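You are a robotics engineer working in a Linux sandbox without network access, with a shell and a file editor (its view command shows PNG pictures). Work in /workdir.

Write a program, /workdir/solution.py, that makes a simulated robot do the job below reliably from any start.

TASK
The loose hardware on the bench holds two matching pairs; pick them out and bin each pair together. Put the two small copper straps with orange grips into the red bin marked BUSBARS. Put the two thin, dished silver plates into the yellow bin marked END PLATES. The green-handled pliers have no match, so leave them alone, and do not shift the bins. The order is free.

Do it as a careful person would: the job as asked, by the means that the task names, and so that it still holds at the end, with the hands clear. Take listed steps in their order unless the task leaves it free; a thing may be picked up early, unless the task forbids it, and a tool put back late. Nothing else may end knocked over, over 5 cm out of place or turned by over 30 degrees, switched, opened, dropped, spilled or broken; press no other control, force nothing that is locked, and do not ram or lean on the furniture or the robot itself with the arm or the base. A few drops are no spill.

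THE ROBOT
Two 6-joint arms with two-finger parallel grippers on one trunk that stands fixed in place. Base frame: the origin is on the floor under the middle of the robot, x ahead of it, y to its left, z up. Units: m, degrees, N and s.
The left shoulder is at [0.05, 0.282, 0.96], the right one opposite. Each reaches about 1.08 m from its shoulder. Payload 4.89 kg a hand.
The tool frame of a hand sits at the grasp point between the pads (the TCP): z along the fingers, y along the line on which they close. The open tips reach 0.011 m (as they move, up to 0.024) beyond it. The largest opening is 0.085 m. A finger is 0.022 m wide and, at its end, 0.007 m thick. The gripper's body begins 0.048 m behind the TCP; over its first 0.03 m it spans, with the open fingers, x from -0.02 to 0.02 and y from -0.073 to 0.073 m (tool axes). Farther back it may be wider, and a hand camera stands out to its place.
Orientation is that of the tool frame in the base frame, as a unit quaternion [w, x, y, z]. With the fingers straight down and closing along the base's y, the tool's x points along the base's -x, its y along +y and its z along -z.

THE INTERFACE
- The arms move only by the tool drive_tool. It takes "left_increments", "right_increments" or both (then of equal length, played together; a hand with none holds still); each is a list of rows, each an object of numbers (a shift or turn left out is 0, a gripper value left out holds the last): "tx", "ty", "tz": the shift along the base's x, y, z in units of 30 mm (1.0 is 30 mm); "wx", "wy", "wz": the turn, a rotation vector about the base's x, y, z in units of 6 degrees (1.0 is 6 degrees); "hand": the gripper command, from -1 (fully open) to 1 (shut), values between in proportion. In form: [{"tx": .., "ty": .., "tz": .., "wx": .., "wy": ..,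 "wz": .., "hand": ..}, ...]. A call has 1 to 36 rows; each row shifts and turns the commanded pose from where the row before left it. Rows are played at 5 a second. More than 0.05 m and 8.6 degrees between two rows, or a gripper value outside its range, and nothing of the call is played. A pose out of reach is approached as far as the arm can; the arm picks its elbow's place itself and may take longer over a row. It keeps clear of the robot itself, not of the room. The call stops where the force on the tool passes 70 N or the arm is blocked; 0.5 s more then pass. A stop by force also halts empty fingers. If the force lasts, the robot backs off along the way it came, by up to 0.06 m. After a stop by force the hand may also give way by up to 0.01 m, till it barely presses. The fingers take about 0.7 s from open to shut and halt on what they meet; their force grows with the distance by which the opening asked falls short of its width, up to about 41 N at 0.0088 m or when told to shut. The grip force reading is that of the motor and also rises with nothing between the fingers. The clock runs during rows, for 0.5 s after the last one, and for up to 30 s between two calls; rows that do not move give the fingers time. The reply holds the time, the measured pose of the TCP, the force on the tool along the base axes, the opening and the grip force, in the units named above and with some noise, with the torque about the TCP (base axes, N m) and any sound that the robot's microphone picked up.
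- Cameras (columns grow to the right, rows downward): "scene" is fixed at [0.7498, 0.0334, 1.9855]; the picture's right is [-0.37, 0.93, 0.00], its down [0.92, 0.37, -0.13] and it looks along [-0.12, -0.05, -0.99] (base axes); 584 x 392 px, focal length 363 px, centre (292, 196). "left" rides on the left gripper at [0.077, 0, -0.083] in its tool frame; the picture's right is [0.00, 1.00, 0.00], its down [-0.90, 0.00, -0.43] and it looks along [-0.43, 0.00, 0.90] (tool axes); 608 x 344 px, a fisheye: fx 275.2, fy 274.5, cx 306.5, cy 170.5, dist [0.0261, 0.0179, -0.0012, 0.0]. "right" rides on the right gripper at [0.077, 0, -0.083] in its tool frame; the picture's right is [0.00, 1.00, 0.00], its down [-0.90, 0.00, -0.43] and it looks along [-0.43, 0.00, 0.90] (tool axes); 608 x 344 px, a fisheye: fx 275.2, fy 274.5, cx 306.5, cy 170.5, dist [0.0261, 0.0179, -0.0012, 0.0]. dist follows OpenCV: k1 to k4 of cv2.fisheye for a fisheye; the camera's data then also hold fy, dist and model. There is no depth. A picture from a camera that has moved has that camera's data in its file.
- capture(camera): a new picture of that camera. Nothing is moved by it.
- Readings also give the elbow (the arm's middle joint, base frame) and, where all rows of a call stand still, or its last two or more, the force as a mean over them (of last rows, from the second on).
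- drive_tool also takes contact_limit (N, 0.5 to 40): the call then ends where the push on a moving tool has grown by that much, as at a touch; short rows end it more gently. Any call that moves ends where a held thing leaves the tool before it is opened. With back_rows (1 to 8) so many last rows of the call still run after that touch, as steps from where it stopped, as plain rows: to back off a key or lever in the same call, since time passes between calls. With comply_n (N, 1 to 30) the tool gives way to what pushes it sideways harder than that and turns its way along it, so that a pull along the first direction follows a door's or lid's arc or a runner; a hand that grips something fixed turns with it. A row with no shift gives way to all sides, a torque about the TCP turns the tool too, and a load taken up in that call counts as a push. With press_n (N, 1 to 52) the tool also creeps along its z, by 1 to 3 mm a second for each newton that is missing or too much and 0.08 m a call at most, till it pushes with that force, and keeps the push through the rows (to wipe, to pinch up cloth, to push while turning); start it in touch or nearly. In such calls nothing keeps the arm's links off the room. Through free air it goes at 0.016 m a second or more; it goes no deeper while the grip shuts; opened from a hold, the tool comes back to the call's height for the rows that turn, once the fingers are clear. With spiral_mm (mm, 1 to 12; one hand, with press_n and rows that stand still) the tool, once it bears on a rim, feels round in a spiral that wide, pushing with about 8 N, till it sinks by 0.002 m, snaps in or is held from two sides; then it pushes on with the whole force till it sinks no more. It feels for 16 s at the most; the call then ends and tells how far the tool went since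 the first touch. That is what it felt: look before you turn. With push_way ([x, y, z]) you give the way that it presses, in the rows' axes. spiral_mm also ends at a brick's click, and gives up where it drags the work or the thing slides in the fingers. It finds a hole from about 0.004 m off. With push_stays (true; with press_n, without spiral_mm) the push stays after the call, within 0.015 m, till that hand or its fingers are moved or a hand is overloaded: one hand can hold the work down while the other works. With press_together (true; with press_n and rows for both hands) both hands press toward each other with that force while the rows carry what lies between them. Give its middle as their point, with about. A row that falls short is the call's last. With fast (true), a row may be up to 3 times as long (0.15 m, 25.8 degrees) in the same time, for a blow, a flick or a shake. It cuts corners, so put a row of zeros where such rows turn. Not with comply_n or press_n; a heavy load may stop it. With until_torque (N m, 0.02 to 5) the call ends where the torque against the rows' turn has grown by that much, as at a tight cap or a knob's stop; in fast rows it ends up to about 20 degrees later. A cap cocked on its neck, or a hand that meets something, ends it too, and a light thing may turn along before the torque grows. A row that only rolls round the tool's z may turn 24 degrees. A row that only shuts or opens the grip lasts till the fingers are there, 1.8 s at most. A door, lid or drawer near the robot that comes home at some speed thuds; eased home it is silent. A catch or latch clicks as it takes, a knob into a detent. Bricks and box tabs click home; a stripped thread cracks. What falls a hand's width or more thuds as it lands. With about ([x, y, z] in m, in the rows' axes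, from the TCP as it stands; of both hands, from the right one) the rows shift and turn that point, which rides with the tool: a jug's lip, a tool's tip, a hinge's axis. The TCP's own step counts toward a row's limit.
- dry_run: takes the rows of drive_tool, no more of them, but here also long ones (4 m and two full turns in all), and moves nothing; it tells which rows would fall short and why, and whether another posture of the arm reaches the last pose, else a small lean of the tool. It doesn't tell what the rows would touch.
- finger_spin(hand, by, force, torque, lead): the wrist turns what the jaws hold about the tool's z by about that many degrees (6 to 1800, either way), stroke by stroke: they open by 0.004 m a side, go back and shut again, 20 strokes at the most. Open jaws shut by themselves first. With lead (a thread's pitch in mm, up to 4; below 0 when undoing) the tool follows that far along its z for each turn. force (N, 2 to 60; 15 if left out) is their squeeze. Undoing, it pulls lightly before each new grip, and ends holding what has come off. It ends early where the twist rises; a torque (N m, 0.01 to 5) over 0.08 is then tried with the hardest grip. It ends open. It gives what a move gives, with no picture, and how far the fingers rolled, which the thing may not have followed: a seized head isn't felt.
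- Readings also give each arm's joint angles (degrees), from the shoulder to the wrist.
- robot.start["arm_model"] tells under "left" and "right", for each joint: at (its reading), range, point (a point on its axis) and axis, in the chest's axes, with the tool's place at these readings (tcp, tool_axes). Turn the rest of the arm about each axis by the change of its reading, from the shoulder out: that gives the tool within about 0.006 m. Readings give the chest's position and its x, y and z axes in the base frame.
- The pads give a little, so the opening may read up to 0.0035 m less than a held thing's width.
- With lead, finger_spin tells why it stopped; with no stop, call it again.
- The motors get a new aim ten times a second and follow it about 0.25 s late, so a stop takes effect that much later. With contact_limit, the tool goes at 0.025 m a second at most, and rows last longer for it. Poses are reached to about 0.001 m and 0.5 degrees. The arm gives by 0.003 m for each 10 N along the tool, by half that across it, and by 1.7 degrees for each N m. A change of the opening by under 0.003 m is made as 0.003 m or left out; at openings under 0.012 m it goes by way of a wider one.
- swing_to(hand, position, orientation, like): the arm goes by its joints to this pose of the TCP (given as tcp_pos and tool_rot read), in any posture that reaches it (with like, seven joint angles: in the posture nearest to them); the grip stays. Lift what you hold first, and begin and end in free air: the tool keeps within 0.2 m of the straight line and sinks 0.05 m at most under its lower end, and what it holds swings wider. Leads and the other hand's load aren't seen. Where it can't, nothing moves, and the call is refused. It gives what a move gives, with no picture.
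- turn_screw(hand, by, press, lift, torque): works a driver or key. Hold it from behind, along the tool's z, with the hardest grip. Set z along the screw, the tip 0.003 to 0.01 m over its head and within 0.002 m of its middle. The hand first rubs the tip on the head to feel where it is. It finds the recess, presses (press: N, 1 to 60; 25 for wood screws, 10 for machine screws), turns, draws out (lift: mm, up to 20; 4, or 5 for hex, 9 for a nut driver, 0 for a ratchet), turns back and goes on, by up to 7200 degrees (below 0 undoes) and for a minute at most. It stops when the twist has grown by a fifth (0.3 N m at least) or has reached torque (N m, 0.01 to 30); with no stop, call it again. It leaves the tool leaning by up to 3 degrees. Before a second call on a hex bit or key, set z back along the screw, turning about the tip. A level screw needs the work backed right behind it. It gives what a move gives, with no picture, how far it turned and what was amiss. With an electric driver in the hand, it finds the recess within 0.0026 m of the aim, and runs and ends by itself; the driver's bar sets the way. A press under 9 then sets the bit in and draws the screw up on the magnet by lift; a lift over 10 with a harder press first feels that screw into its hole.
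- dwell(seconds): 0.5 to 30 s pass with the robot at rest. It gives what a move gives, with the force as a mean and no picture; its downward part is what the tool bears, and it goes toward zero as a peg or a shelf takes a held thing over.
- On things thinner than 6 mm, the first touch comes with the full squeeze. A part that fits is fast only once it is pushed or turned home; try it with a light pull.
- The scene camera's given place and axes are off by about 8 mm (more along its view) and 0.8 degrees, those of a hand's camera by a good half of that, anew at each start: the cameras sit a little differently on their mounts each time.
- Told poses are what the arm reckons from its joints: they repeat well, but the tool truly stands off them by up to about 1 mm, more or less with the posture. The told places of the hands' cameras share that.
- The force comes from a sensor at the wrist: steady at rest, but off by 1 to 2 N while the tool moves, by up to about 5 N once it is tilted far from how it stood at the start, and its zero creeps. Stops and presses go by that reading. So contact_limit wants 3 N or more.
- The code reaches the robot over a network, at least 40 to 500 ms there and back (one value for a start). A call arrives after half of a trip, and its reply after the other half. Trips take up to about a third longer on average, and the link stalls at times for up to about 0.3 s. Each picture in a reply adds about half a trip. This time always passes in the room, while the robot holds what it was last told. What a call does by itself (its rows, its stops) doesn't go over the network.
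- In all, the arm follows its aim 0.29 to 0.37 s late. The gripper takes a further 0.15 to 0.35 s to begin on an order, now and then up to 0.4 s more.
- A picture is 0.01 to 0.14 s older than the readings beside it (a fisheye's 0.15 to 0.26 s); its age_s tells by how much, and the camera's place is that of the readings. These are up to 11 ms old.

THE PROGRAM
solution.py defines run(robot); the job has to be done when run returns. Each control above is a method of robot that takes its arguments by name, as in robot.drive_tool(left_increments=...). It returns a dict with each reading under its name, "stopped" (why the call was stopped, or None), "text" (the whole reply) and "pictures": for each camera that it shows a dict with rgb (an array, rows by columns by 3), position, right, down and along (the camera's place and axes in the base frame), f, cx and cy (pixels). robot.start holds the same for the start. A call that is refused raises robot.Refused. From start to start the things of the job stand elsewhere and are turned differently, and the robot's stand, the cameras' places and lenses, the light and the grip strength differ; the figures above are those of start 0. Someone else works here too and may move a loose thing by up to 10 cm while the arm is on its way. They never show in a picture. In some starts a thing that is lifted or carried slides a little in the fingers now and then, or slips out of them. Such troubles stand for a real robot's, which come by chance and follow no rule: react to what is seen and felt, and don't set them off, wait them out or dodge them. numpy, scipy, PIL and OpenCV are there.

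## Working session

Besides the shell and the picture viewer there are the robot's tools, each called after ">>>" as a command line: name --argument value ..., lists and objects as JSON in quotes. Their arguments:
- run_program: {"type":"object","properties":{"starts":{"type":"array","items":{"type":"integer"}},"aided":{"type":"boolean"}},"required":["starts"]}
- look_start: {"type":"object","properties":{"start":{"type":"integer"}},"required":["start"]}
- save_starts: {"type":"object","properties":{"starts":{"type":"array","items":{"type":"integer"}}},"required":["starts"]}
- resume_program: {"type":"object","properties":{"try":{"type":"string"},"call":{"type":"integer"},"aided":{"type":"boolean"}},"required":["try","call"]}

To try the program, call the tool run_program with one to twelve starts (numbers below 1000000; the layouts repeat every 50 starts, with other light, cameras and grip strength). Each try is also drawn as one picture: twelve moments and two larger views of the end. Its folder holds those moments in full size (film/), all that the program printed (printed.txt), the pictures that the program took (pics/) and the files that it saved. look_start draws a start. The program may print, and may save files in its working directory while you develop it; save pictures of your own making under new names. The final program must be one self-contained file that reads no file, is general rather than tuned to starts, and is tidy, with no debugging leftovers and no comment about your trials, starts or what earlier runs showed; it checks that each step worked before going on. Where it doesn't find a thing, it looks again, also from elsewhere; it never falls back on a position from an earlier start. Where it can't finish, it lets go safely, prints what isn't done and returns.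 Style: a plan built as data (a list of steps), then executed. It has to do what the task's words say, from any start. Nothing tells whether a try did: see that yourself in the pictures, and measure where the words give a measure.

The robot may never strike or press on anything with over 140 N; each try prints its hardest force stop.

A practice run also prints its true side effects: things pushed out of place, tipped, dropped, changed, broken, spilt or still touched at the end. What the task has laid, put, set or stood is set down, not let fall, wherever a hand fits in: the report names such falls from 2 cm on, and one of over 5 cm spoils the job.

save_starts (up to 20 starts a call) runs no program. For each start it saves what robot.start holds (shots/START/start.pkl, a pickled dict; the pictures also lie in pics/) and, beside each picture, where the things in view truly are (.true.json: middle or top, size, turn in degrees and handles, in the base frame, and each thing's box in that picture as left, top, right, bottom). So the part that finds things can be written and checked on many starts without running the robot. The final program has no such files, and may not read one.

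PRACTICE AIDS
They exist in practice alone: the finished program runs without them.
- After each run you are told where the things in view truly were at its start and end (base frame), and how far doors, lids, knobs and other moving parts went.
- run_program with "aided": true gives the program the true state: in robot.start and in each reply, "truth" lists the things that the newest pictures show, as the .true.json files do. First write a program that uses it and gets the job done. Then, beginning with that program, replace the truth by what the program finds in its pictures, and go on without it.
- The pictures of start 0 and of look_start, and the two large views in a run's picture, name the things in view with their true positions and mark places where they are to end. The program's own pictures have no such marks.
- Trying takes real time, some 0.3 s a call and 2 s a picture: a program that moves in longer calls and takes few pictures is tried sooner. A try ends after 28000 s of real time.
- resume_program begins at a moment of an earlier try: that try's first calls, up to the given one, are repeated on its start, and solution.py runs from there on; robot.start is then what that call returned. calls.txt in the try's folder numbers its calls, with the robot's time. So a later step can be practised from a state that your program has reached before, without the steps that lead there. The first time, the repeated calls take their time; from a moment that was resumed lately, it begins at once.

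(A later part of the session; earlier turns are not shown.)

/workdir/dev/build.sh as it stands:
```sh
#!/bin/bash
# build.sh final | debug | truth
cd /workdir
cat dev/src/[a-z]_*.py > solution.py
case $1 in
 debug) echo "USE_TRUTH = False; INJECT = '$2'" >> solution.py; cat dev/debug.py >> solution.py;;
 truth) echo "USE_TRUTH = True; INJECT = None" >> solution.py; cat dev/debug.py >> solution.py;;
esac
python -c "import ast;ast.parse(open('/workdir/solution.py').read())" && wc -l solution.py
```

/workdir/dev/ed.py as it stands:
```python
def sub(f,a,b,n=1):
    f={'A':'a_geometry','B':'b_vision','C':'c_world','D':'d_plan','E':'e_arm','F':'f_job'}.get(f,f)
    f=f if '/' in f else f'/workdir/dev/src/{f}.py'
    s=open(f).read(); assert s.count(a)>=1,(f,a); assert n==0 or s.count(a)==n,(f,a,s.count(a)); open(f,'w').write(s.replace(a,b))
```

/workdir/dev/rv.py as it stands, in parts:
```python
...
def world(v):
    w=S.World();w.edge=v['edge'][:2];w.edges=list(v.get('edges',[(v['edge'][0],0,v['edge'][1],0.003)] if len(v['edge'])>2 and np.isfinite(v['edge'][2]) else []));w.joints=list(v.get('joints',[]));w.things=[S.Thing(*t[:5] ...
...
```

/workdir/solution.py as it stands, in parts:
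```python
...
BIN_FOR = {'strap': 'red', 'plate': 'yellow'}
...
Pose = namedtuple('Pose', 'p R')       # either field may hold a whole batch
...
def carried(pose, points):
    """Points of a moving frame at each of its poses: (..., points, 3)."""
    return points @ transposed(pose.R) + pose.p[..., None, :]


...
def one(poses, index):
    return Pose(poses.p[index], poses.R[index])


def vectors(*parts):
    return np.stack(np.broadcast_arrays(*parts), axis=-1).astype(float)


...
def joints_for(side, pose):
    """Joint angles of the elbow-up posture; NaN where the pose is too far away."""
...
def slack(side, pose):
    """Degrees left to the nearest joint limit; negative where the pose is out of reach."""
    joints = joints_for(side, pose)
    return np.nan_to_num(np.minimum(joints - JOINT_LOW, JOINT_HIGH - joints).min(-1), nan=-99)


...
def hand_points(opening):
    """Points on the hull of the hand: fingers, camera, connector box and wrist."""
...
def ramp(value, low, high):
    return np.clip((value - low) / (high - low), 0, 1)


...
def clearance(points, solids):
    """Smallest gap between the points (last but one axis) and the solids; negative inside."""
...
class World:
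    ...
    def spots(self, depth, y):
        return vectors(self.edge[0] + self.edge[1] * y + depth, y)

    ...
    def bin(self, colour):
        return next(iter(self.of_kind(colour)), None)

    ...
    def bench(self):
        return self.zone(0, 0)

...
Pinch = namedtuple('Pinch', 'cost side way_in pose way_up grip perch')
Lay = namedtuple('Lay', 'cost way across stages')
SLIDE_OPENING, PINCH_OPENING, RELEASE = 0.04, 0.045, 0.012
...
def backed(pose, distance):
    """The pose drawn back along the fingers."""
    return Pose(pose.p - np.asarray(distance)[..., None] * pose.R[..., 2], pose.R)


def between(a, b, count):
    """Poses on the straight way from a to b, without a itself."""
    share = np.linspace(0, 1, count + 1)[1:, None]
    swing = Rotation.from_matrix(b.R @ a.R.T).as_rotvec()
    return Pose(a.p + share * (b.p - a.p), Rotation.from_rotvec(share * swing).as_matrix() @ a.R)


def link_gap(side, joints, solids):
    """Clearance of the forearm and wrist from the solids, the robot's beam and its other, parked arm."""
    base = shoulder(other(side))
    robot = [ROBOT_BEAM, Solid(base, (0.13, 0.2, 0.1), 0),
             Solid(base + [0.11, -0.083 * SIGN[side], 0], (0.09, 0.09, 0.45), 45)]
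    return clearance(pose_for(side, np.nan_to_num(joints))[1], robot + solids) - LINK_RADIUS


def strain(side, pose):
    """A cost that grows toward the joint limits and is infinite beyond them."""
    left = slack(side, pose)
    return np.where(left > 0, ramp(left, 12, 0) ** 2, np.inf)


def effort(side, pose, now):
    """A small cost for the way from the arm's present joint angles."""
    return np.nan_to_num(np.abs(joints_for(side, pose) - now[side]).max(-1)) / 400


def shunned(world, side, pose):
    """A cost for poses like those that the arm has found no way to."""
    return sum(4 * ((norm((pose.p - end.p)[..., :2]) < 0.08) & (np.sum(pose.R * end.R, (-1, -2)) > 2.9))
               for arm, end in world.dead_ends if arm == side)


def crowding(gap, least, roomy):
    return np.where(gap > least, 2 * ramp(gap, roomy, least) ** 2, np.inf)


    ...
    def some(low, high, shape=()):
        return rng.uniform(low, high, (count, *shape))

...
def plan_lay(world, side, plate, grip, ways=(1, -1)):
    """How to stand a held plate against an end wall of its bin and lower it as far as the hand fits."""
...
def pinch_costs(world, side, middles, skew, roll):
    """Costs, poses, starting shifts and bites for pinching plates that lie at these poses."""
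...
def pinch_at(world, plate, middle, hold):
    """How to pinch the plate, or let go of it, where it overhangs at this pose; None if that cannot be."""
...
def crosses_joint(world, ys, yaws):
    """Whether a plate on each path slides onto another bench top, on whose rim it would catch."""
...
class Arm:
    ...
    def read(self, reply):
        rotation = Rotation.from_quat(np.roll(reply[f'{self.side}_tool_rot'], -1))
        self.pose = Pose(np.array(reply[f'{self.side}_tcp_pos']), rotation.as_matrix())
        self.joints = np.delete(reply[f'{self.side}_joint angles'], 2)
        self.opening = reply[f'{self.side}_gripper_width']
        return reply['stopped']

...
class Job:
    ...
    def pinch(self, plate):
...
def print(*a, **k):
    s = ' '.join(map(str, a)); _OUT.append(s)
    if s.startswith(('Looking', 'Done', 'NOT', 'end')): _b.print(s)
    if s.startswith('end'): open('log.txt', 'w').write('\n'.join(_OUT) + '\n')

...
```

>>> run_program --starts '[64,65,67,68]' --aided true

```text
start 64: the program ran to its end; ended at 889 s after 368 calls; force stops 0; side effects: none; picture: runs/033_start64/film.png
truly, at the start (base frame, m): copper busbar middle [0.62, 0.342, 0.867], turned 84.0 degrees; parts bin middle [0.912, 0.137, 0.922], turned 0.0 degrees; copper busbar middle [0.583, -0.129, 0.867], turned -131.0 degrees; end plate middle [0.656, 0.143, 0.863], turned 105.0 degrees; parts bin middle [0.855, -0.198, 0.922], turned -167.0 degrees; end plate middle [0.637, -0.334, 0.863], turned 134.0 degrees
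truly, at the end (base frame, m): copper busbar middle [0.883, 0.082, 0.871], turned 92.0 degrees; parts bin middle [0.912, 0.137, 0.922], turned 0.0 degrees; copper busbar middle [0.926, 0.138, 0.871], turned 140.0 degrees; end plate middle [0.874, -0.232, 0.867], turned 103.0 degrees; parts bin middle [0.855, -0.199, 0.922], turned -167.0 degrees; end plate middle [0.862, -0.235, 0.873], turned 103.0 degrees
truly, parts that move: tester probe lid turns from 0 (shut) to 108 (open) degrees: 108 at the start, 108 to 108 on the way, 108 at the end; tester power switch turns from 0 (shut) to 90 (open) degrees: 0 at the start, 0 to 0 on the way, 0 at the end; tester mode dial turns from 0 (shut) to 100 (open) degrees: 0 at the start, 0 to 0 on the way, 0 at the end; tester start button slides from 0 (shut) to 5 (open) mm: -0 at the start, -0 to -0 on the way, -0 at the end; press screw handwheel turns from 0 (shut) to 1800 (open) degrees: 0 at the start, 0 to 0 on the way, 0 at the end; press jaw slides from 0 (shut) to 20 (open) mm: 0 at the start, 0 to 0 on the way, 0 at the end; reader trigger button slides from 0 (shut) to 5 (open) mm: -0 at the start, -0 to -0 on the way, -0 at the end
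Looking: INJECT onto plate at [ 0.077 -0.054  0.05 ]
Looking again: the strap slipped out of the fingers.
Done: 2 of 2 straps are in the red bin.
Done: 2 of 2 plates are in the yellow bin.
end t=888 calls 368 pics 55 cpu 131

start 65: the program ran to its end; ended at 602 s after 288 calls; force stops 0; side effects: none; picture: runs/033_start65/film.png
truly, at the start (base frame, m): copper busbar middle [0.694, 0.457, 0.867], turned 28.0 degrees; parts bin middle [0.83, 0.214, 0.922], turned -171.0 degrees; copper busbar middle [0.684, 0.038, 0.867], turned -12.0 degrees; end plate middle [0.655, 0.172, 0.863], turned 71.0 degrees; parts bin middle [0.87, -0.038, 0.922], turned -90.0 degrees; end plate middle [0.74, -0.22, 0.863], turned -104.0 degrees
truly, at the end (base frame, m): copper busbar middle [0.808, 0.262, 0.871], turned 9.0 degrees; parts bin middle [0.83, 0.214, 0.922], turned -171.0 degrees; copper busbar middle [0.831, 0.218, 0.871], turned 9.0 degrees; end plate middle [0.908, -0.034, 0.867], turned 0.0 degrees; parts bin middle [0.871, -0.038, 0.922], turned -90.0 degrees; end plate middle [0.908, -0.039, 0.873], turned 180.0 degrees
truly, parts that move: tester power switch turns from 0 (shut) to 90 (open) degrees: 0 at the start, 0 to 0 on the way, 0 at the end; press screw handwheel turns from 0 (shut) to 1800 (open) degrees: 0 at the start, 0 to 0 on the way, 0 at the end; tester start button slides from 0 (shut) to 5 (open) mm: -0 at the start, -0 to -0 on the way, -0 at the end; tester mode dial turns from 0 (shut) to 100 (open) degrees: 0 at the start, 0 to 0 on the way, 0 at the end; tester probe lid turns from 0 (shut) to 108 (open) degrees: 108 at the start, 108 to 108 on the way, 108 at the end; reader trigger button slides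 from 0 (shut) to 5 (open) mm: -0 at the start, -0 to -0 on the way, -0 at the end; press jaw slides from 0 (shut) to 20 (open) mm: 0 at the start, 0 to 0 on the way, 0 at the end
Done: 2 of 2 straps are in the red bin.
Done: 2 of 2 plates are in the yellow bin.
end t=602 calls 288 pics 50 cpu 110

start 67: the program ran to its end; ended at 675 s after 305 calls; force stops 0; side effects: none; picture: runs/033_start67/film.png
truly, at the start (base frame, m): copper busbar middle [0.657, 0.231, 0.867], turned 113.0 degrees; parts bin middle [0.921, 0.186, 0.922], turned 7.0 degrees; copper busbar middle [0.662, -0.052, 0.867], turned -21.0 degrees; end plate middle [0.692, 0.056, 0.863], turned -163.0 degrees; parts bin middle [0.899, -0.193, 0.922], turned 66.0 degrees; end plate middle [0.65, -0.342, 0.863], turned 110.0 degrees; pliers middle [0.721, 0.353, 0.868], turned 0.0 degrees
truly, at the end (base frame, m): copper busbar middle [0.934, 0.186, 0.871], turned -31.0 degrees; parts bin middle [0.921, 0.186, 0.922], turned 7.0 degrees; copper busbar middle [0.929, 0.134, 0.871], turned 148.0 degrees; end plate middle [0.936, -0.21, 0.867], turned 156.0 degrees; parts bin middle [0.903, -0.194, 0.922], turned 66.0 degrees; end plate middle [0.932, -0.219, 0.873], turned 156.0 degrees
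truly, parts that move: press screw handwheel turns from 0 (shut) to 1800 (open) degrees: 0 at the start, 0 to 0 on the way, 0 at the end; tester power switch turns from 0 (shut) to 90 (open) degrees: 0 at the start, 0 to 0 on the way, 0 at the end; tester probe lid turns from 0 (shut) to 108 (open) degrees: 108 at the start, 108 to 108 on the way, 108 at the end; tester mode dial turns from 0 (shut) to 100 (open) degrees: 0 at the start, 0 to 0 on the way, 0 at the end; tester start button slides from 0 (shut) to 5 (open) mm: -0 at the start, -0 to -0 on the way, -0 at the end; reader trigger button slides from 0 (shut) to 5 (open) mm: -0 at the start, -0 to -0 on the way, -0 at the end; press jaw slides from 0 (shut) to 20 (open) mm: 0 at the start, 0 to 0 on the way, 0 at the end
Looking: INJECT onto plate at [-0.009 -0.025  0.05 ]
Looking again: the strap slipped out of the fingers.
Looking again: the strap slipped out of the fingers.
Done: 2 of 2 straps are in the red bin.
Done: 2 of 2 plates are in the yellow bin.
end t=675 calls 305 pics 45 cpu 105

start 68: the program ran to its end; ended at 752 s after 329 calls; force stops 0; side effects: copper busbar was let fall 2 cm into its place; picture: runs/033_start68/film.png
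truly, at the start (base frame, m): copper busbar middle [0.822, 0.207, 0.867], turned 97.0 degrees; parts bin middle [0.968, 0.116, 0.922], turned 171.0 degrees; copper busbar middle [0.721, 0.049, 0.867], turned -13.0 degrees; end plate middle [0.707, 0.191, 0.863], turned 114.0 degrees; parts bin middle [0.934, -0.196, 0.922], turned -6.0 degrees; end plate middle [0.756, -0.404, 0.863], turned -7.0 degrees; pliers middle [0.721, 0.311, 0.868], turned 0.0 degrees
truly, at the end (base frame, m): copper busbar middle [0.987, 0.165, 0.871], turned 8.0 degrees; parts bin middle [0.968, 0.116, 0.922], turned 171.0 degrees; copper busbar middle [0.982, 0.138, 0.871], turned 7.0 degrees; end plate middle [0.941, -0.158, 0.867], turned -96.0 degrees; parts bin middle [0.934, -0.195, 0.922], turned -6.0 degrees; end plate middle [0.939, -0.158, 0.873], turned 84.0 degrees
truly, parts that move: tester power switch turns from 0 (shut) to 90 (open) degrees: 0 at the start, 0 to 0 on the way, 0 at the end; tester mode dial turns from 0 (shut) to 100 (open) degrees: 0 at the start, 0 to 0 on the way, 0 at the end; tester start button slides from 0 (shut) to 5 (open) mm: -0 at the start, -0 to -0 on the way, -0 at the end; tester probe lid turns from 0 (shut) to 108 (open) degrees: 108 at the start, 108 to 108 on the way, 108 at the end; press screw handwheel turns from 0 (shut) to 1800 (open) degrees: 0 at the start, 0 to 0 on the way, 0 at the end; reader trigger button slides from 0 (shut) to 5 (open) mm: -0 at the start, -0 to -0 on the way, -0 at the end; press jaw slides from 0 (shut) to 20 (open) mm: 0 at the start, 0 to 0 on the way, 0 at the end
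Looking: INJECT onto plate at [-0.078 -0.056  0.05 ]
Looking again: the strap slipped out of the fingers.
Done: 2 of 2 straps are in the red bin.
Done: 2 of 2 plates are in the yellow bin.
end t=751 calls 329 pics 56 cpu 115
```

```bash
cd /workdir; sed -n '/pick strap/,/slide plate/p' runs/033_start68/log.txt | cut -c1-200 | grep -v inspect | head -60
```

```text
[38] t=79 pick strap [0.723 0.049] 169
    plan_pick left cost 5.96 w 0.044 op 0.068 lean 16 relay False cpu14.6
    [43] look left h0.22 e0.592/0.003 j-0.120 strap(0.721,0.049,168 e0,0,0 d2.3) cpu0.4
    [47] look left h0.13 e0.592/0.003 j-0.120 strap(0.722,0.050,169 e1,1,2 d4.0) cpu0.2
    [48] take opening 0.0439
[49] t=115 set_down strap [0.721 0.049] 168
Looking: INJECT onto plate at [-0.078 -0.056  0.05 ]
Looking again: the strap slipped out of the fingers.
[56] t=127 survey 
    [61] look scene h1.12 e0.592/0.003 j-0.120 (7 things) cpu2.0
    [66] look left h0.21 e0.592/0.003 j-0.120 strap(0.822,0.209,98 e0,2,0 d2.3) strap(0.794,0.143,0 e0,0,0 d2.5) plate(0.707,0.191,114 e-0,0,-0 d2.8) cpu0.7
[66] t=150 pick strap [0.794 0.143] 0
    plan_pick left cost 10.09 w 0.025 op 0.049 lean 27 relay False cpu12.0
    [71] look left h0.16 e0.592/0.003 j-0.120 strap(0.823,0.208,98 e1,1,0 d3.2) strap(0.799,0.142,0 e5,-1,0 d3.0) plate(0.706,0.190,114 e-1,-1,0 d3.7) pliers(0.741,0.326,11 e20,15,11 d3.6) cpu0.7
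    [75] look left h0.07 e0.592/0.003 j-0.120 strap(0.800,0.141,-1 e6,-2,-1 d5.5) cpu0.3
    [76] take opening 0.0260
[77] t=187 set_down strap [0.799 0.142] 0
    [82] look left h0.29 e0.592/0.003 j-0.120 red(0.972,0.117,80 e4,1,-1 d4.0) cpu0.3
        in hand: off (tool axes, mm) [ 1.5 -0.2 -5. ] yaw 8.0 want 11 tilt 15 want 10
[87] t=212 check strap [0.985 0.141] 11
    [93] look left h0.33 e0.591/0.002 j-0.120 red(0.969,0.120,82 e1,4,1 d3.7) strap(0.822,0.208,99 e0,1,2 d3.4) strap(0.984,0.140,8 e2,2,0 d3.1) cpu0.3
[93] t=222 pick strap [0.822 0.208] 99
    plan_pick left cost 9.42 w 0.025 op 0.049 lean 27 relay False cpu9.7
    [98] look left h0.25 e0.591/0.001 j-0.120 strap(0.823,0.208,96 e1,1,-1 d3.5) strap(0.991,0.142,11 e9,4,4 d3.9) plate(0.708,0.191,114 e1,0,0 d3.5) pliers(0.723,0.317,-1 e2,6,-1 d4.9) cpu0.8
    [102] look left h0.07 e0.591/0.001 j-0.120 strap(0.823,0.205,95 e1,-2,-2 d5.3) cpu0.2
    [103] take opening 0.0260
[104] t=258 set_down strap [0.823 0.208] 96
    [109] look left h0.28 e0.591/0.001 j-0.120 red(0.971,0.117,80 e3,1,-2 d3.7) strap(0.971,0.136,9 e-11,-2,2 d10.5) cpu0.6
        in hand: off (tool axes, mm) [ 1.   0.7 -0.8] yaw 11.0 want 12 tilt 10 want 10
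[114] t=284 check strap [0.99  0.167] 12
    [120] look left h0.32 e0.592/0.000 j-0.120 red(0.970,0.119,82 e2,3,1 d4.3) strap(0.989,0.164,12 e2,-1,4 d3.1) cpu0.3
[120] t=294 slide plate [0.708 0.191] 114
```

```bash
cd /workdir; sed -i '/^    view.fits = fits$/d' dev/src/b_vision.py; grep -n "fits" dev/rv.py dev/ev.py | cut -c1-200; dev/build.sh final; awk 'length>120{print FILENAME": "FNR": "length": "$0}' solution.py; cat > dev/unused.py <<'EOF'
import ast,re,collections
s=open('/workdir/solution.py').read();t=ast.parse(s)
defs=set()
for n in ast.walk(t):
    if isinstance(n,(ast.FunctionDef,ast.ClassDef)):defs.add(n.name)
for n in t.body:
    if isinstance(n,ast.Assign):
        for x in ast.walk(n.targets[0]):
            if isinstance(x,ast.Name):defs.add(x.id)
    if isinstance(n,(ast.Import,ast.ImportFrom)):
        for a in n.names:defs.add(a.asname or a.name)
use=collections.Counter()
for n in ast.walk(t):
    if isinstance(n,ast.Name) and isinstance(n.ctx,ast.Load):use[n.id]+=1
    if isinstance(n,ast.Attribute) and isinstance(n.ctx,ast.Load):use[n.attr]+=1
print('unused',[d for d in defs if not use[d]])
for f in ast.walk(t):
    if isinstance(f,ast.FunctionDef):
        st={n.id for n in ast.walk(f) if isinstance(n,ast.Name) and isinstance(n.ctx,ast.Store)}|{a.arg for a in f.args.args}
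        ld={n.id for n in ast.walk(f) if isinstance(n,ast.Name) and isinstance(n.ctx,ast.Load)}
        if st-ld-{'_','self'}:print(f.name,st-ld-{'_','self'})
st={n.attr for n in ast.walk(t) if isinstance(n,ast.Attribute) and isinstance(n.ctx,ast.Store)}
print('attrs',[a for a in st if not use[a]])
import builtins
allst={n.id for n in ast.walk(t) if isinstance(n,ast.Name) and isinstance(n.ctx,ast.Store)}|{a.arg for n in ast.walk(t) if isinstance(n,ast.arguments) for a in n.args+n.kwonlyargs+[x for x in (n.vararg,n.kwarg) if x]}|defs|set(dir(builtins))|{n.name for n in ast.walk(t) if isinstance(n,ast.ExceptHandler)}
print('undefined',{n.id for n in ast.walk(t) if isinstance(n,ast.Name)}-allst)
EOF
python dev/unused.py
```

```text
dev/rv.py:60:            cv2.putText(im,str(k),(10,40),0,1.2,(0,255,255),2);ims.append(im);print(job((k,L[k])),getattr(V,'fits',None))
dev/ev.py:12:    def sc(f): return max([x[1] for x in V.fits if S.norm(x[0][:2]-f.xy)<0.004],default=0)
dev/ev.py:15:        best=max([x[1] for x in V.fits if S.norm(x[0][:2]-t.xy)<0.03],default=0)
1932 solution.py
solution.py: 926: 125:     yaws = yaw + twist[:, None] * np.sort(np.clip(some(-0.6, 1.4, [3]), 0, 1)) + some(-45, 45, [1]) * (some(0, 1, [1]) < 0.6)
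solution.py: 1034: 127:         return strain(side, pose) + strain(side, backed(pose, 0.19)) / 2 + effort(side, pose, now) + shunned(world, side, pose)
solution.py: 1164: 124:                 tight = max(tight, 0.02 * abs(lean) + 0.3 * crowding(gap, 0.005, 0.012) + 0.5 * strain(side, leaving).max())
solution.py: 1197: 123:     costs, poses, starts, bites = pinch_costs(world, hold.side, Pose(middle.p[None], middle.R[None]), hold.skew, hold.roll)
solution.py: 1200: 123:     if np.isinf(costs[0]) or clearance(carried(between(start, pose, 4), hand_points(PINCH_OPENING)), solids).min() < 0.005:
solution.py: 1206: 131:         if (slack(hold.side, way).min() > 0 and link_gap(hold.side, joints_for(hold.side, way), [world.bench()]).min() > inward / 4
solution.py: 1218: 122:     pinches = sorted(filter(None, (pinch_at(world, plate, middle, hold) for hold in holds)), key=lambda pinch: pinch.cost)
solution.py: 1233: 129:     return costs + crowding(gap, 0.008, 0.02) + np.abs(ys - world.bin(BIN_FOR['plate']).xy[1]) + 2 * ramp(np.abs(ys), 0.25, 0.55)
solution.py: 1261: 134:     onward[crosses_joint(world, vectors(ys[:, None] - 0.012 * np.sign(shift), ys[good]), vectors(yaws[:, None], yaws[good]))] = np.inf
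unused ['run']
attrs []
undefined set()
```

```bash
cd /workdir; cat > /tmp/e1.py <<'EOF'
from ed import sub
sub('D', """    yaws = yaw + twist[:, None] * np.sort(np.clip(some(-0.6, 1.4, [3]), 0, 1)) + some(-45, 45, [1]) * (some(0, 1, [1]) < 0.6)
""", """    yaws = yaw + twist[:, None] * np.sort(np.clip(some(-0.6, 1.4, [3]), 0, 1))
    yaws += some(-45, 45, [1]) * (some(0, 1, [1]) < 0.6)
""")
sub('D', """        return strain(side, pose) + strain(side, backed(pose, 0.19)) / 2 + effort(side, pose, now) + shunned(world, side, pose)
""", """        return (strain(side, pose) + strain(side, backed(pose, 0.19)) / 2
                + effort(side, pose, now) + shunned(world, side, pose))
""")
sub('D', """            stages, tight = [], 0.02 * abs(lean)
""", """            stages, tight = [], 0
""")
sub('D', """                tight = max(tight, 0.02 * abs(lean) + 0.3 * crowding(gap, 0.005, 0.012) + 0.5 * strain(side, leaving).max())
                options.append(Lay(cost + tight + 0.15 * spread + (stage[0] / 20) ** 2, way, across, list(stages)))
""", """                tight = max(tight, 0.3 * crowding(gap, 0.005, 0.012) + 0.5 * strain(side, leaving).max())
                total = cost + tight + 0.02 * abs(lean) + 0.15 * spread + (stage[0] / 20) ** 2
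                options.append(Lay(total, way, across, list(stages)))
""")
sub('D', """    costs, poses, starts, bites = pinch_costs(world, hold.side, Pose(middle.p[None], middle.R[None]), hold.skew, hold.roll)
""", """    side, bench = hold.side, [world.bench()]
    costs, poses, starts, bites = pinch_costs(world, side, one(middle, np.newaxis), hold.skew, hold.roll)
""")
sub('D', """    if np.isinf(costs[0]) or clearance(carried(between(start, pose, 4), hand_points(PINCH_OPENING)), solids).min() < 0.005:
""", """    sweep = carried(between(start, pose, 4), hand_points(PINCH_OPENING))
    if np.isinf(costs[0]) or clearance(sweep, solids).min() < 0.005:
""")
sub('D', """        if (slack(hold.side, way).min() > 0 and link_gap(hold.side, joints_for(hold.side, way), [world.bench()]).min() > inward / 4
                and clearance(carried(way, hand_points(0.006)), [world.bench()]).min() > 0.006 + inward / 10
""", """        if (slack(side, way).min() > 0 and link_gap(side, joints_for(side, way), bench).min() > inward / 4
                and clearance(carried(way, hand_points(0.006)), bench).min() > 0.006 + inward / 10
""")
sub('D', "and slack(hold.side, lookout) > 0", "and slack(side, lookout) > 0")
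sub('D', "return Pinch(hold.cost + costs[0], hold.side, way_in", "return Pinch(hold.cost + costs[0], side, way_in")
sub('D', """    pinches = sorted(filter(None, (pinch_at(world, plate, middle, hold) for hold in holds)), key=lambda pinch: pinch.cost)
    return next((pinch for pinch in pinches if pinch.perch or plan_lay(world, pinch.side, plate, pinch.grip)), None)
""", """    pinches = filter(None, (pinch_at(world, plate, middle, hold) for hold in holds))
    return next((pinch for pinch in sorted(pinches, key=lambda pinch: pinch.cost)
                 if pinch.perch or plan_lay(world, pinch.side, plate, pinch.grip)), None)
""")
sub('D', """    ys = spots.p[:, 1]
    return costs + crowding(gap, 0.008, 0.02) + np.abs(ys - world.bin(BIN_FOR['plate']).xy[1]) + 2 * ramp(np.abs(ys), 0.25, 0.55)
""", """    ys, bin_y = spots.p[:, 1], world.bin(BIN_FOR['plate']).xy[1]
    return costs + crowding(gap, 0.008, 0.02) + np.abs(ys - bin_y) + 2 * ramp(np.abs(ys), 0.25, 0.55)
""")
sub('D', """    onward[crosses_joint(world, vectors(ys[:, None] - 0.012 * np.sign(shift), ys[good]), vectors(yaws[:, None], yaws[good]))] = np.inf
""", """    onward[crosses_joint(world, vectors(ys[:, None] - 0.012 * np.sign(shift), ys[good]),
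                         vectors(yaws[:, None], yaws[good]))] = np.inf
""")
sub('D', "def plan_lay(world, side, plate, grip, ways=(1, -1)):", "def plan_lay(world, side, plate, grip):")
sub('D', "itertools.product(ways, (0, -0.008, 0.008))", "itertools.product((1, -1), (0, -0.008, 0.008))")
EOF
PYTHONPATH=dev python /tmp/e1.py; dev/build.sh final; awk 'length>120{print FNR": "length}' solution.py; python dev/unused.py; sed -n 1,14p dev/rv.py
```

```text
1939 solution.py
unused ['run']
attrs []
undefined set()
"""replay saved views of runs: python dev/rv.py RUN [i,j,..] -> errors; with indices draws dev/z.png"""
import sys,pickle,json,time,types,glob
import numpy as np,cv2
np.set_printoptions(suppress=True,precision=3,linewidth=200)
S=types.ModuleType('S');sys.modules['S']=S
exec(compile(''.join(open(f).read() for f in sorted(glob.glob('dev/src/[a-e]_*.py'))),'sol','exec'),S.__dict__)
def load(run):
    d=glob.glob(f'runs/{run}*')[0];L=pickle.load(open(d+'/views.pkl','rb'))
    fs=[f for f in sorted(glob.glob(d+'/pics/*.png'),key=lambda f:int(f.split('/')[-1].split('_')[0])) if not f.split('/')[-1].startswith('000')]
    for k,v in enumerate(L):
        v['file']=fs[v['pic']-1 if 'pic' in v else k]
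    return L
def view(v):
    p=dict(v['picture']);p['rgb']=cv2.imread(v['file'])[...,::-1].copy()
```

>>> run_program --starts '[20,21,22,23,24,25,26,27,28,29]'

```text
start 20: the program ran to its end; ended at 590 s after 269 calls; force stops 0; side effects: none; picture: runs/034_start20/film.png
truly, at the start (base frame, m): copper busbar middle [0.715, 0.324, 0.867], turned 39.0 degrees; parts bin middle [0.941, 0.19, 0.922], turned -87.0 degrees; copper busbar middle [0.718, -0.029, 0.867], turned -124.0 degrees; end plate middle [0.661, 0.172, 0.863], turned -125.0 degrees; parts bin middle [0.906, -0.041, 0.922], turned -8.0 degrees; end plate middle [0.795, -0.306, 0.863], turned -127.0 degrees
truly, at the end (base frame, m): copper busbar middle [0.912, 0.202, 0.871], turned 53.0 degrees; parts bin middle [0.941, 0.19, 0.922], turned -87.0 degrees; copper busbar middle [0.988, 0.209, 0.871], turned -126.0 degrees; parts bin middle [0.906, -0.039, 0.922], turned -8.0 degrees; end plate middle [0.913, -0.003, 0.873], turned -98.0 degrees
truly, parts that move: tester probe lid turns from 0 (shut) to 108 (open) degrees: 108 at the start, 108 to 108 on the way, 108 at the end; tester mode dial turns from 0 (shut) to 100 (open) degrees: 0 at the start, 0 to 0 on the way, 0 at the end; tester start button slides from 0 (shut) to 5 (open) mm: -0 at the start, -0 to -0 on the way, -0 at the end; tester power switch turns from 0 (shut) to 90 (open) degrees: 0 at the start, 0 to 0 on the way, 0 at the end; reader trigger button slides from 0 (shut) to 5 (open) mm: -0 at the start, -0 to -0 on the way, -0 at the end; press screw handwheel turns from 0 (shut) to 1800 (open) degrees: 0 at the start, 0 to 0 on the way, 0 at the end; press jaw slides from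 0 (shut) to 20 (open) mm: 0 at the start, 0 to 0 on the way, 0 at the end
Done: 2 of 2 straps are in the red bin.
Done: 2 of 2 plates are in the yellow bin.

start 21: the program ran to its end; ended at 620 s after 312 calls; force stops 0; side effects: none; picture: runs/034_start21/film.png
truly, at the start (base frame, m): copper busbar middle [0.686, 0.347, 0.867], turned 177.0 degrees; parts bin middle [0.822, -0.02, 0.922], turned 73.0 degrees; copper busbar middle [0.545, -0.068, 0.867], turned 175.0 degrees; end plate middle [0.592, 0.03, 0.863], turned 177.0 degrees; parts bin middle [0.82, -0.282, 0.922], turned -90.0 degrees; end plate middle [0.602, -0.431, 0.863], turned -84.0 degrees; pliers middle [0.621, 0.28, 0.868], turned 0.0 degrees
truly, at the end (base frame, m): copper busbar middle [0.812, -0.058, 0.871], turned 163.0 degrees; parts bin middle [0.822, -0.02, 0.922], turned 73.0 degrees; copper busbar middle [0.833, 0.006, 0.871], turned 163.0 degrees; end plate middle [0.857, -0.28, 0.867], turned -180.0 degrees; parts bin middle [0.821, -0.282, 0.922], turned -90.0 degrees; end plate middle [0.857, -0.278, 0.873], turned 0.0 degrees
truly, parts that move: tester start button slides from 0 (shut) to 5 (open) mm: -0 at the start, -0 to -0 on the way, -0 at the end; tester mode dial turns from 0 (shut) to 100 (open) degrees: 0 at the start, 0 to 0 on the way, 0 at the end; tester power switch turns from 0 (shut) to 90 (open) degrees: 0 at the start, 0 to 0 on the way, 0 at the end; press screw handwheel turns from 0 (shut) to 1800 (open) degrees: 0 at the start, 0 to 0 on the way, 0 at the end; press jaw slides from 0 (shut) to 20 (open) mm: 0 at the start, 0 to 0 on the way, 0 at the end; tester probe lid turns from 0 (shut) to 108 (open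) degrees: 108 at the start, 108 to 108 on the way, 108 at the end; reader trigger button slides from 0 (shut) to 5 (open) mm: -0 at the start, -0 to -0 on the way, -0 at the end; bench scale tare button slides from 0 (shut) to 2 (open) mm: -0 at the start, -0 to -0 on the way, -0 at the end
Done: 2 of 2 straps are in the red bin.
Done: 2 of 2 plates are in the yellow bin.

start 22: the program ran to its end; ended at 594 s after 268 calls; force stops 0; side effects: none; picture: runs/034_start22/film.png
truly, at the start (base frame, m): copper busbar middle [0.752, 0.368, 0.867], turned 31.0 degrees; parts bin middle [0.87, 0.2, 0.922], turned -90.0 degrees; copper busbar middle [0.613, -0.139, 0.867], turned -145.0 degrees; end plate middle [0.63, 0.214, 0.863], turned -104.0 degrees; parts bin middle [0.833, -0.041, 0.922], turned -15.0 degrees; end plate middle [0.701, -0.235, 0.863], turned -179.0 degrees
truly, at the end (base frame, m): copper busbar middle [0.895, 0.216, 0.871], turned -90.0 degrees; parts bin middle [0.87, 0.2, 0.922], turned -90.0 degrees; copper busbar middle [0.843, 0.217, 0.871], turned -90.0 degrees; end plate middle [0.838, -0.006, 0.867], turned -105.0 degrees; parts bin middle [0.833, -0.042, 0.922], turned -15.0 degrees; end plate middle [0.819, -0.077, 0.873], turned 75.0 degrees
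truly, parts that move: tester probe lid turns from 0 (shut) to 108 (open) degrees: 108 at the start, 108 to 108 on the way, 108 at the end; tester power switch turns from 0 (shut) to 90 (open) degrees: 0 at the start, 0 to 0 on the way, 0 at the end; tester mode dial turns from 0 (shut) to 100 (open) degrees: 0 at the start, 0 to 0 on the way, 0 at the end; tester start button slides from 0 (shut) to 5 (open) mm: -0 at the start, -0 to -0 on the way, -0 at the end; press screw handwheel turns from 0 (shut) to 1800 (open) degrees: 0 at the start, 0 to 0 on the way, 0 at the end; reader trigger button slides from 0 (shut) to 5 (open) mm: -0 at the start, -0 to -0 on the way, -0 at the end
Done: 2 of 2 straps are in the red bin.
Done: 2 of 2 plates are in the yellow bin.

start 23: the program ran to its end; ended at 594 s after 307 calls; force stops 0; side effects: none; picture: runs/034_start23/film.png
truly, at the start (base frame, m): copper busbar middle [0.681, 0.315, 0.867], turned -159.0 degrees; parts bin middle [0.87, 0.095, 0.922], turned 5.0 degrees; copper busbar middle [0.673, -0.059, 0.867], turned -171.0 degrees; end plate middle [0.665, 0.085, 0.863], turned -34.0 degrees; parts bin middle [0.92, -0.16, 0.922], turned -90.0 degrees; end plate middle [0.839, -0.347, 0.863], turned -179.0 degrees
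truly, at the end (base frame, m): copper busbar middle [0.884, 0.093, 0.871], turned -175.0 degrees; parts bin middle [0.87, 0.095, 0.922], turned 5.0 degrees; copper busbar middle [0.889, 0.043, 0.871], turned -175.0 degrees; end plate middle [0.957, -0.161, 0.867], turned 0.0 degrees; parts bin middle [0.92, -0.16, 0.922], turned -90.0 degrees; end plate middle [0.957, -0.156, 0.873], turned 180.0 degrees
truly, parts that move: tester power switch turns from 0 (shut) to 90 (open) degrees: 0 at the start, 0 to 0 on the way, 0 at the end; tester mode dial turns from 0 (shut) to 100 (open) degrees: 0 at the start, 0 to 0 on the way, 0 at the end; tester start button slides from 0 (shut) to 5 (open) mm: -0 at the start, -0 to -0 on the way, -0 at the end; press screw handwheel turns from 0 (shut) to 1800 (open) degrees: 0 at the start, 0 to 0 on the way, 0 at the end; press jaw slides from 0 (shut) to 20 (open) mm: 0 at the start, 0 to 0 on the way, 0 at the end; tester probe lid turns from 0 (shut) to 108 (open) degrees: 108 at the start, 108 to 108 on the way, 108 at the end; reader trigger button slides from 0 (shut) to 5 (open) mm: -0 at the start, -0 to -0 on the way, -0 at the end
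Looking again: the strap slipped out of the fingers.
Done: 2 of 2 straps are in the red bin.
Done: 2 of 2 plates are in the yellow bin.

start 24: the program ran to its end; ended at 558 s after 257 calls; force stops 0; side effects: none; picture: runs/034_start24/film.png
truly, at the start (base frame, m): copper busbar middle [0.644, 0.022, 0.867], turned -175.0 degrees; parts bin middle [0.821, -0.112, 0.922], turned 2.0 degrees; copper busbar middle [0.688, -0.19, 0.867], turned 102.0 degrees; end plate middle [0.64, -0.078, 0.863], turned 0.0 degrees; parts bin middle [0.87, -0.328, 0.922], turned -90.0 degrees; end plate middle [0.739, -0.607, 0.863], turned 6.0 degrees
truly, at the end (base frame, m): copper busbar middle [0.804, -0.14, 0.871], turned 179.0 degrees; parts bin middle [0.821, -0.112, 0.923], turned 2.0 degrees; copper busbar middle [0.805, -0.091, 0.871], turned -180.0 degrees; end plate middle [0.907, -0.335, 0.867], turned 0.0 degrees; parts bin middle [0.871, -0.328, 0.922], turned -90.0 degrees; end plate middle [0.907, -0.329, 0.873], turned 0.0 degrees
truly, parts that move: tester start button slides from 0 (shut) to 5 (open) mm: -0 at the start, -0 to -0 on the way, -0 at the end; tester mode dial turns from 0 (shut) to 100 (open) degrees: 0 at the start, 0 to 0 on the way, 0 at the end; tester power switch turns from 0 (shut) to 90 (open) degrees: 0 at the start, 0 to 0 on the way, 0 at the end; press screw handwheel turns from 0 (shut) to 1800 (open) degrees: 0 at the start, 0 to 0 on the way, 0 at the end; press jaw slides from 0 (shut) to 20 (open) mm: 0 at the start, 0 to 0 on the way, 0 at the end; bench scale tare button slides from 0 (shut) to 2 (open) mm: -0 at the start, -0 to -0 on the way, -0 at the end; reader trigger button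 slides from 0 (shut) to 5 (open) mm: -0 at the start, -0 to -0 on the way, -0 at the end; tester probe lid turns from 0 (shut) to 108 (open) degrees: 108 at the start, 108 to 108 on the way, 108 at the end
Done: 2 of 2 straps are in the red bin.
Done: 2 of 2 plates are in the yellow bin.

start 25: the program ran to its end; ended at 552 s after 276 calls; force stops 0; side effects: none; picture: runs/034_start25/film.png
truly, at the start (base frame, m): copper busbar middle [0.649, 0.129, 0.867], turned 45.0 degrees; parts bin middle [0.879, -0.035, 0.922], turned 94.0 degrees; copper busbar middle [0.643, -0.216, 0.867], turned -37.0 degrees; end plate middle [0.644, -0.096, 0.863], turned 0.0 degrees; parts bin middle [0.87, -0.27, 0.922], turned -90.0 degrees; end plate middle [0.758, -0.467, 0.863], turned 2.0 degrees
truly, at the end (base frame, m): copper busbar middle [0.933, -0.048, 0.871], turned 91.0 degrees; parts bin middle [0.879, -0.035, 0.923], turned 94.0 degrees; copper busbar middle [0.885, -0.05, 0.871], turned -86.0 degrees; parts bin middle [0.87, -0.27, 0.922], turned -90.0 degrees; end plate middle [0.907, -0.266, 0.873], turned 0.0 degrees
truly, parts that move: tester start button slides from 0 (shut) to 5 (open) mm: -0 at the start, -0 to -0 on the way, -0 at the end; tester mode dial turns from 0 (shut) to 100 (open) degrees: 0 at the start, 0 to 0 on the way, 0 at the end; tester power switch turns from 0 (shut) to 90 (open) degrees: 0 at the start, 0 to 0 on the way, 0 at the end; press screw handwheel turns from 0 (shut) to 1800 (open) degrees: 0 at the start, 0 to 0 on the way, 0 at the end; press jaw slides from 0 (shut) to 20 (open) mm: 0 at the start, 0 to 0 on the way, 0 at the end; bench scale tare button slides from 0 (shut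) to 2 (open) mm: -0 at the start, -0 to -0 on the way, -0 at the end; reader trigger button slides from 0 (shut) to 5 (open) mm: -0 at the start, -0 to -0 on the way, -0 at the end; tester probe lid turns from 0 (shut) to 108 (open) degrees: 108 at the start, 108 to 108 on the way, 108 at the end
Done: 2 of 2 straps are in the red bin.
Done: 2 of 2 plates are in the yellow bin.

start 26: the program ran to its end; ended at 707 s after 330 calls; force stops 0; side effects: none; picture: runs/034_start26/film.png
truly, at the start (base frame, m): copper busbar middle [0.616, 0.336, 0.867], turned 100.0 degrees; parts bin middle [0.836, 0.04, 0.922], turned 168.0 degrees; copper busbar middle [0.569, -0.069, 0.867], turned 16.0 degrees; end plate middle [0.598, 0.059, 0.863], turned -25.0 degrees; parts bin middle [0.803, -0.251, 0.922], turned 174.0 degrees; end plate middle [0.56, -0.369, 0.863], turned -141.0 degrees
truly, at the end (base frame, m): copper busbar middle [0.838, -0.007, 0.871], turned 129.0 degrees; parts bin middle [0.836, 0.04, 0.922], turned 168.0 degrees; copper busbar middle [0.84, 0.077, 0.871], turned 28.0 degrees; parts bin middle [0.803, -0.251, 0.922], turned 174.0 degrees; end plate middle [0.798, -0.288, 0.873], turned 84.0 degrees
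truly, parts that move: tester power switch turns from 0 (shut) to 90 (open) degrees: 0 at the start, 0 to 0 on the way, 0 at the end; tester mode dial turns from 0 (shut) to 100 (open) degrees: 0 at the start, 0 to 0 on the way, 0 at the end; tester start button slides from 0 (shut) to 5 (open) mm: -0 at the start, -0 to -0 on the way, -0 at the end; press screw handwheel turns from 0 (shut) to 1800 (open) degrees: 0 at the start, 0 to 0 on the way, 0 at the end; tester probe lid turns from 0 (shut) to 108 (open) degrees: 108 at the start, 108 to 108 on the way, 108 at the end; press jaw slides from 0 (shut) to 20 (open) mm: 0 at the start, 0 to 0 on the way, 0 at the end
Looking again: the strap slipped out of the fingers.
Done: 2 of 2 straps are in the red bin.
Done: 2 of 2 plates are in the yellow bin.

start 27: the program ran to its end; ended at 578 s after 288 calls; force stops 0; side effects: none; picture: runs/034_start27/film.png
truly, at the start (base frame, m): copper busbar middle [0.606, 0.185, 0.867], turned 84.0 degrees; parts bin middle [0.87, 0.129, 0.922], turned -66.0 degrees; copper busbar middle [0.616, -0.189, 0.867], turned -96.0 degrees; end plate middle [0.625, 0.007, 0.863], turned 128.0 degrees; parts bin middle [0.858, -0.212, 0.922], turned 100.0 degrees; end plate middle [0.755, -0.438, 0.863], turned -14.0 degrees
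truly, at the end (base frame, m): copper busbar middle [0.846, 0.129, 0.871], turned 113.0 degrees; parts bin middle [0.87, 0.129, 0.922], turned -66.0 degrees; copper busbar middle [0.891, 0.148, 0.871], turned -66.0 degrees; parts bin middle [0.861, -0.212, 0.922], turned 100.0 degrees; end plate middle [0.897, -0.202, 0.873], turned 10.0 degrees
truly, parts that move: tester power switch turns from 0 (shut) to 90 (open) degrees: 0 at the start, 0 to 0 on the way, 0 at the end; tester mode dial turns from 0 (shut) to 100 (open) degrees: 0 at the start, 0 to 0 on the way, 0 at the end; tester start button slides from 0 (shut) to 5 (open) mm: -0 at the start, -0 to -0 on the way, -0 at the end; press screw handwheel turns from 0 (shut) to 1800 (open) degrees: 0 at the start, 0 to 0 on the way, 0 at the end; press jaw slides from 0 (shut) to 20 (open) mm: 0 at the start, 0 to 0 on the way, 0 at the end; tester probe lid turns from 0 (shut) to 108 (open) degrees: 108 at the start, 108 to 108 on the way, 108 at the end; reader trigger button slides from 0 (shut) to 5 (open) mm: -0 at the start, -0 to -0 on the way, -0 at the end
Done: 2 of 2 straps are in the red bin.
Done: 2 of 2 plates are in the yellow bin.

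start 28: the program ran to its end; ended at 1360 s after 693 calls; force stops 0; side effects: none; picture: runs/034_start28/film.png
truly, at the start (base frame, m): copper busbar middle [0.627, 0.171, 0.867], turned 159.0 degrees; parts bin middle [0.852, 0.048, 0.922], turned -173.0 degrees; copper busbar middle [0.787, -0.184, 0.867], turned -170.0 degrees; end plate middle [0.616, -0.026, 0.863], turned -151.0 degrees; parts bin middle [0.87, -0.295, 0.922], turned -90.0 degrees; end plate middle [0.674, -0.516, 0.863], turned -152.0 degrees
truly, at the end (base frame, m): copper busbar middle [0.858, 0.075, 0.871], turned 8.0 degrees; parts bin middle [0.852, 0.048, 0.922], turned -173.0 degrees; copper busbar middle [0.823, 0.072, 0.879], turned 98.0 degrees; parts bin middle [0.871, -0.295, 0.922], turned -90.0 degrees; end plate middle [0.908, -0.291, 0.873], turned -180.0 degrees
truly, parts that move: tester mode dial turns from 0 (shut) to 100 (open) degrees: 0 at the start, 0 to 0 on the way, 0 at the end; tester power switch turns from 0 (shut) to 90 (open) degrees: 0 at the start, 0 to 0 on the way, 0 at the end; tester start button slides from 0 (shut) to 5 (open) mm: -0 at the start, -0 to -0 on the way, -0 at the end; press screw handwheel turns from 0 (shut) to 1800 (open) degrees: 0 at the start, 0 to 0 on the way, 0 at the end; bench scale tare button slides from 0 (shut) to 2 (open) mm: -0 at the start, -0 to -0 on the way, -0 at the end; press jaw slides from 0 (shut) to 20 (open) mm: 0 at the start, 0 to 0 on the way, 0 at the end; tester probe lid turns from 0 (shut) to 108 (open) degrees: 108 at the start, 108 to 108 on the way, 108 at the end; reader trigger button slides from 0 (shut) to 5 (open) mm: -0 at the start, -0 to -0 on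 the way, -0 at the end
Looking again: the strap slipped out of the fingers.
Looking again: the strap slipped out of the fingers.
Looking again: the strap is not where it was.
Looking again: the plate slipped out of the fingers.
NOT DONE: 1 of 2 straps are in the red bin.
Done: 2 of 2 plates are in the yellow bin.

start 29: the program ran to its end; ended at 545 s after 264 calls; force stops 0; side effects: none; picture: runs/034_start29/film.png
truly, at the start (base frame, m): copper busbar middle [0.694, 0.435, 0.867], turned -115.0 degrees; parts bin middle [0.884, 0.043, 0.922], turned 165.0 degrees; copper busbar middle [0.627, -0.106, 0.867], turned 50.0 degrees; end plate middle [0.68, 0.076, 0.863], turned -45.0 degrees; parts bin middle [0.924, -0.199, 0.922], turned 90.0 degrees; end plate middle [0.831, -0.37, 0.863], turned -3.0 degrees; pliers middle [0.721, 0.35, 0.868], turned 0.0 degrees
truly, at the end (base frame, m): copper busbar middle [0.894, 0.067, 0.882], turned -174.0 degrees; parts bin middle [0.884, 0.043, 0.922], turned 165.0 degrees; copper busbar middle [0.918, 0.058, 0.871], turned -126.0 degrees; end plate middle [0.965, -0.201, 0.867], turned -1.0 degrees; parts bin middle [0.928, -0.199, 0.922], turned 89.0 degrees; end plate middle [0.965, -0.199, 0.873], turned -1.0 degrees
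truly, parts that move: tester mode dial turns from 0 (shut) to 100 (open) degrees: 0 at the start, 0 to 0 on the way, 0 at the end; tester power switch turns from 0 (shut) to 90 (open) degrees: 0 at the start, 0 to 0 on the way, 0 at the end; tester start button slides from 0 (shut) to 5 (open) mm: -0 at the start, -0 to -0 on the way, -0 at the end; press screw handwheel turns from 0 (shut) to 1800 (open) degrees: 0 at the start, 0 to 0 on the way, 0 at the end; tester probe lid turns from 0 (shut) to 108 (open) degrees: 108 at the start, 108 to 108 on the way, 108 at the end; reader trigger button slides from 0 (shut) to 5 (open) mm: -0 at the start, -0 to -0 on the way, -0 at the end; press jaw slides from 0 (shut) to 20 (open) mm: 0 at the start, 0 to 0 on the way, 0 at the end
Done: 2 of 2 straps are in the red bin.
Done: 2 of 2 plates are in the yellow bin.
```

View /workdir/runs/034_start28/film.png

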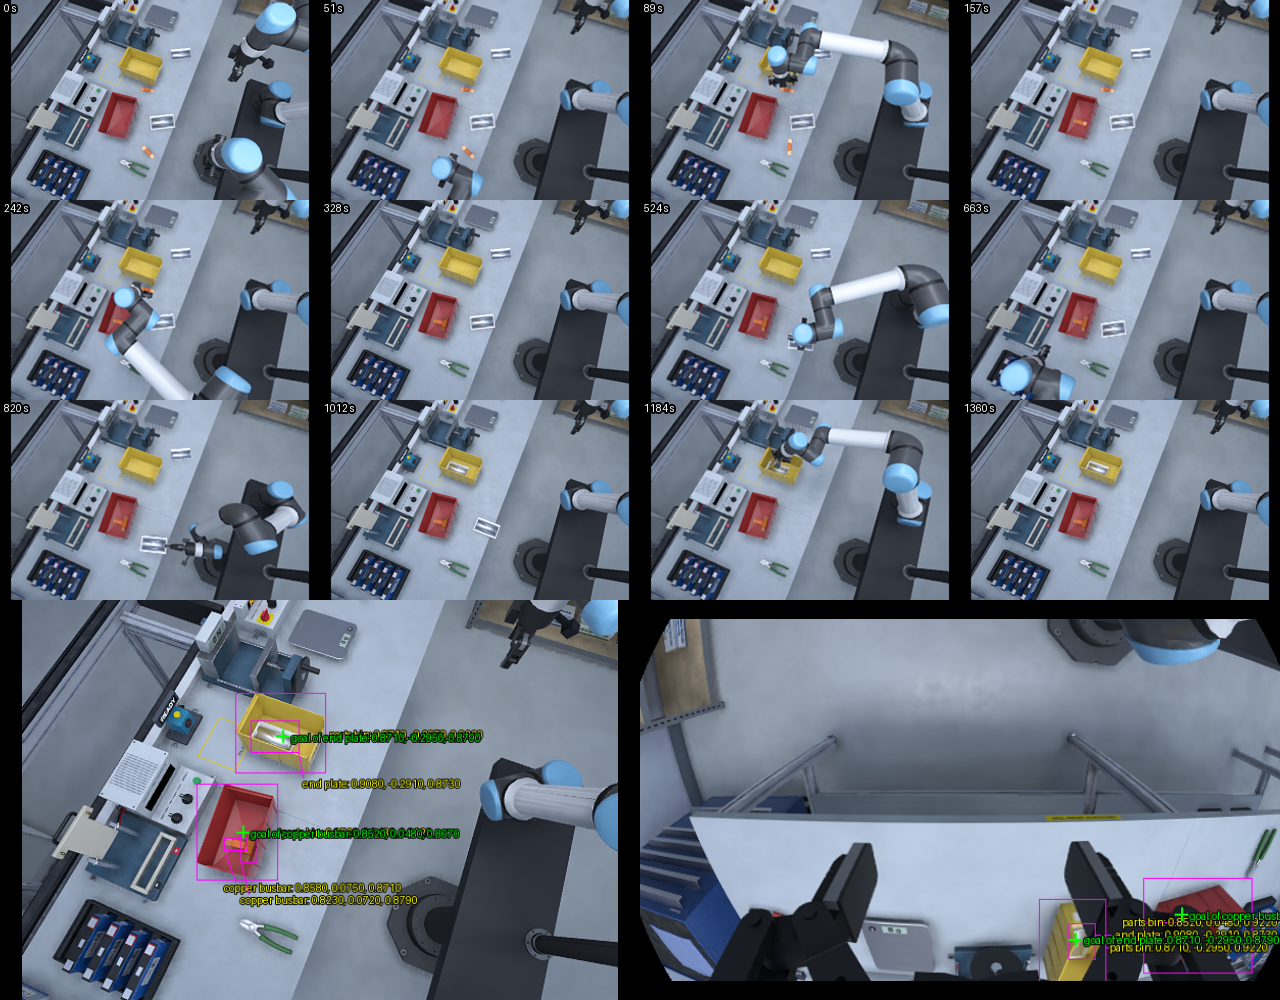

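```bash
cd /workdir; dev/build.sh debug; ls runs/034_start28 runs/034_start28/film
```

```text
2090 solution.py
runs/034_start28:
calls.txt
film
film.png
pics
printed.txt
solution.py

runs/034_start28/film:
00_0s.png
01_51s.png
02_89s.png
03_157s.png
04_242s.png
05_328s.png
06_524s.png
07_663s.png
08_820s.png
09_1012s.png
10_1184s.png
11_1360s.png
```

>>> run_program --starts '[28]' --aided true

```text
start 28: the program ran to its end; ended at 645 s after 312 calls; force stops 0; side effects: none; picture: runs/035_start28/film.png
truly, at the start (base frame, m): copper busbar middle [0.627, 0.171, 0.867], turned 159.0 degrees; parts bin middle [0.852, 0.048, 0.922], turned -173.0 degrees; copper busbar middle [0.787, -0.184, 0.867], turned -170.0 degrees; end plate middle [0.616, -0.026, 0.863], turned -151.0 degrees; parts bin middle [0.87, -0.295, 0.922], turned -90.0 degrees; end plate middle [0.674, -0.516, 0.863], turned -152.0 degrees
truly, at the end (base frame, m): copper busbar middle [0.896, 0.054, 0.871], turned 97.0 degrees; parts bin middle [0.852, 0.048, 0.922], turned -173.0 degrees; copper busbar middle [0.849, 0.075, 0.873], turned 30.0 degrees; parts bin middle [0.871, -0.295, 0.922], turned -90.0 degrees; end plate middle [0.907, -0.289, 0.873], turned -180.0 degrees
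truly, parts that move: tester mode dial turns from 0 (shut) to 100 (open) degrees: 0 at the start, 0 to 0 on the way, 0 at the end; tester power switch turns from 0 (shut) to 90 (open) degrees: 0 at the start, 0 to 0 on the way, 0 at the end; tester start button slides from 0 (shut) to 5 (open) mm: -0 at the start, -0 to -0 on the way, -0 at the end; press screw handwheel turns from 0 (shut) to 1800 (open) degrees: 0 at the start, 0 to 0 on the way, 0 at the end; bench scale tare button slides from 0 (shut) to 2 (open) mm: -0 at the start, -0 to -0 on the way, -0 at the end; press jaw slides from 0 (shut) to 20 (open) mm: 0 at the start, 0 to 0 on the way, 0 at the end; tester probe lid turns from 0 (shut) to 108 (open) degrees: 108 at the start, 108 to 108 on the way, 108 at the end; reader trigger button slides from 0 (shut) to 5 (open) mm: -0 at the start, -0 to -0 on the way, -0 at the end
Looking again: the strap slipped out of the fingers.
Done: 2 of 2 straps are in the red bin.
Done: 2 of 2 plates are in the yellow bin.
end t=644 calls 312 pics 43 cpu 75
```

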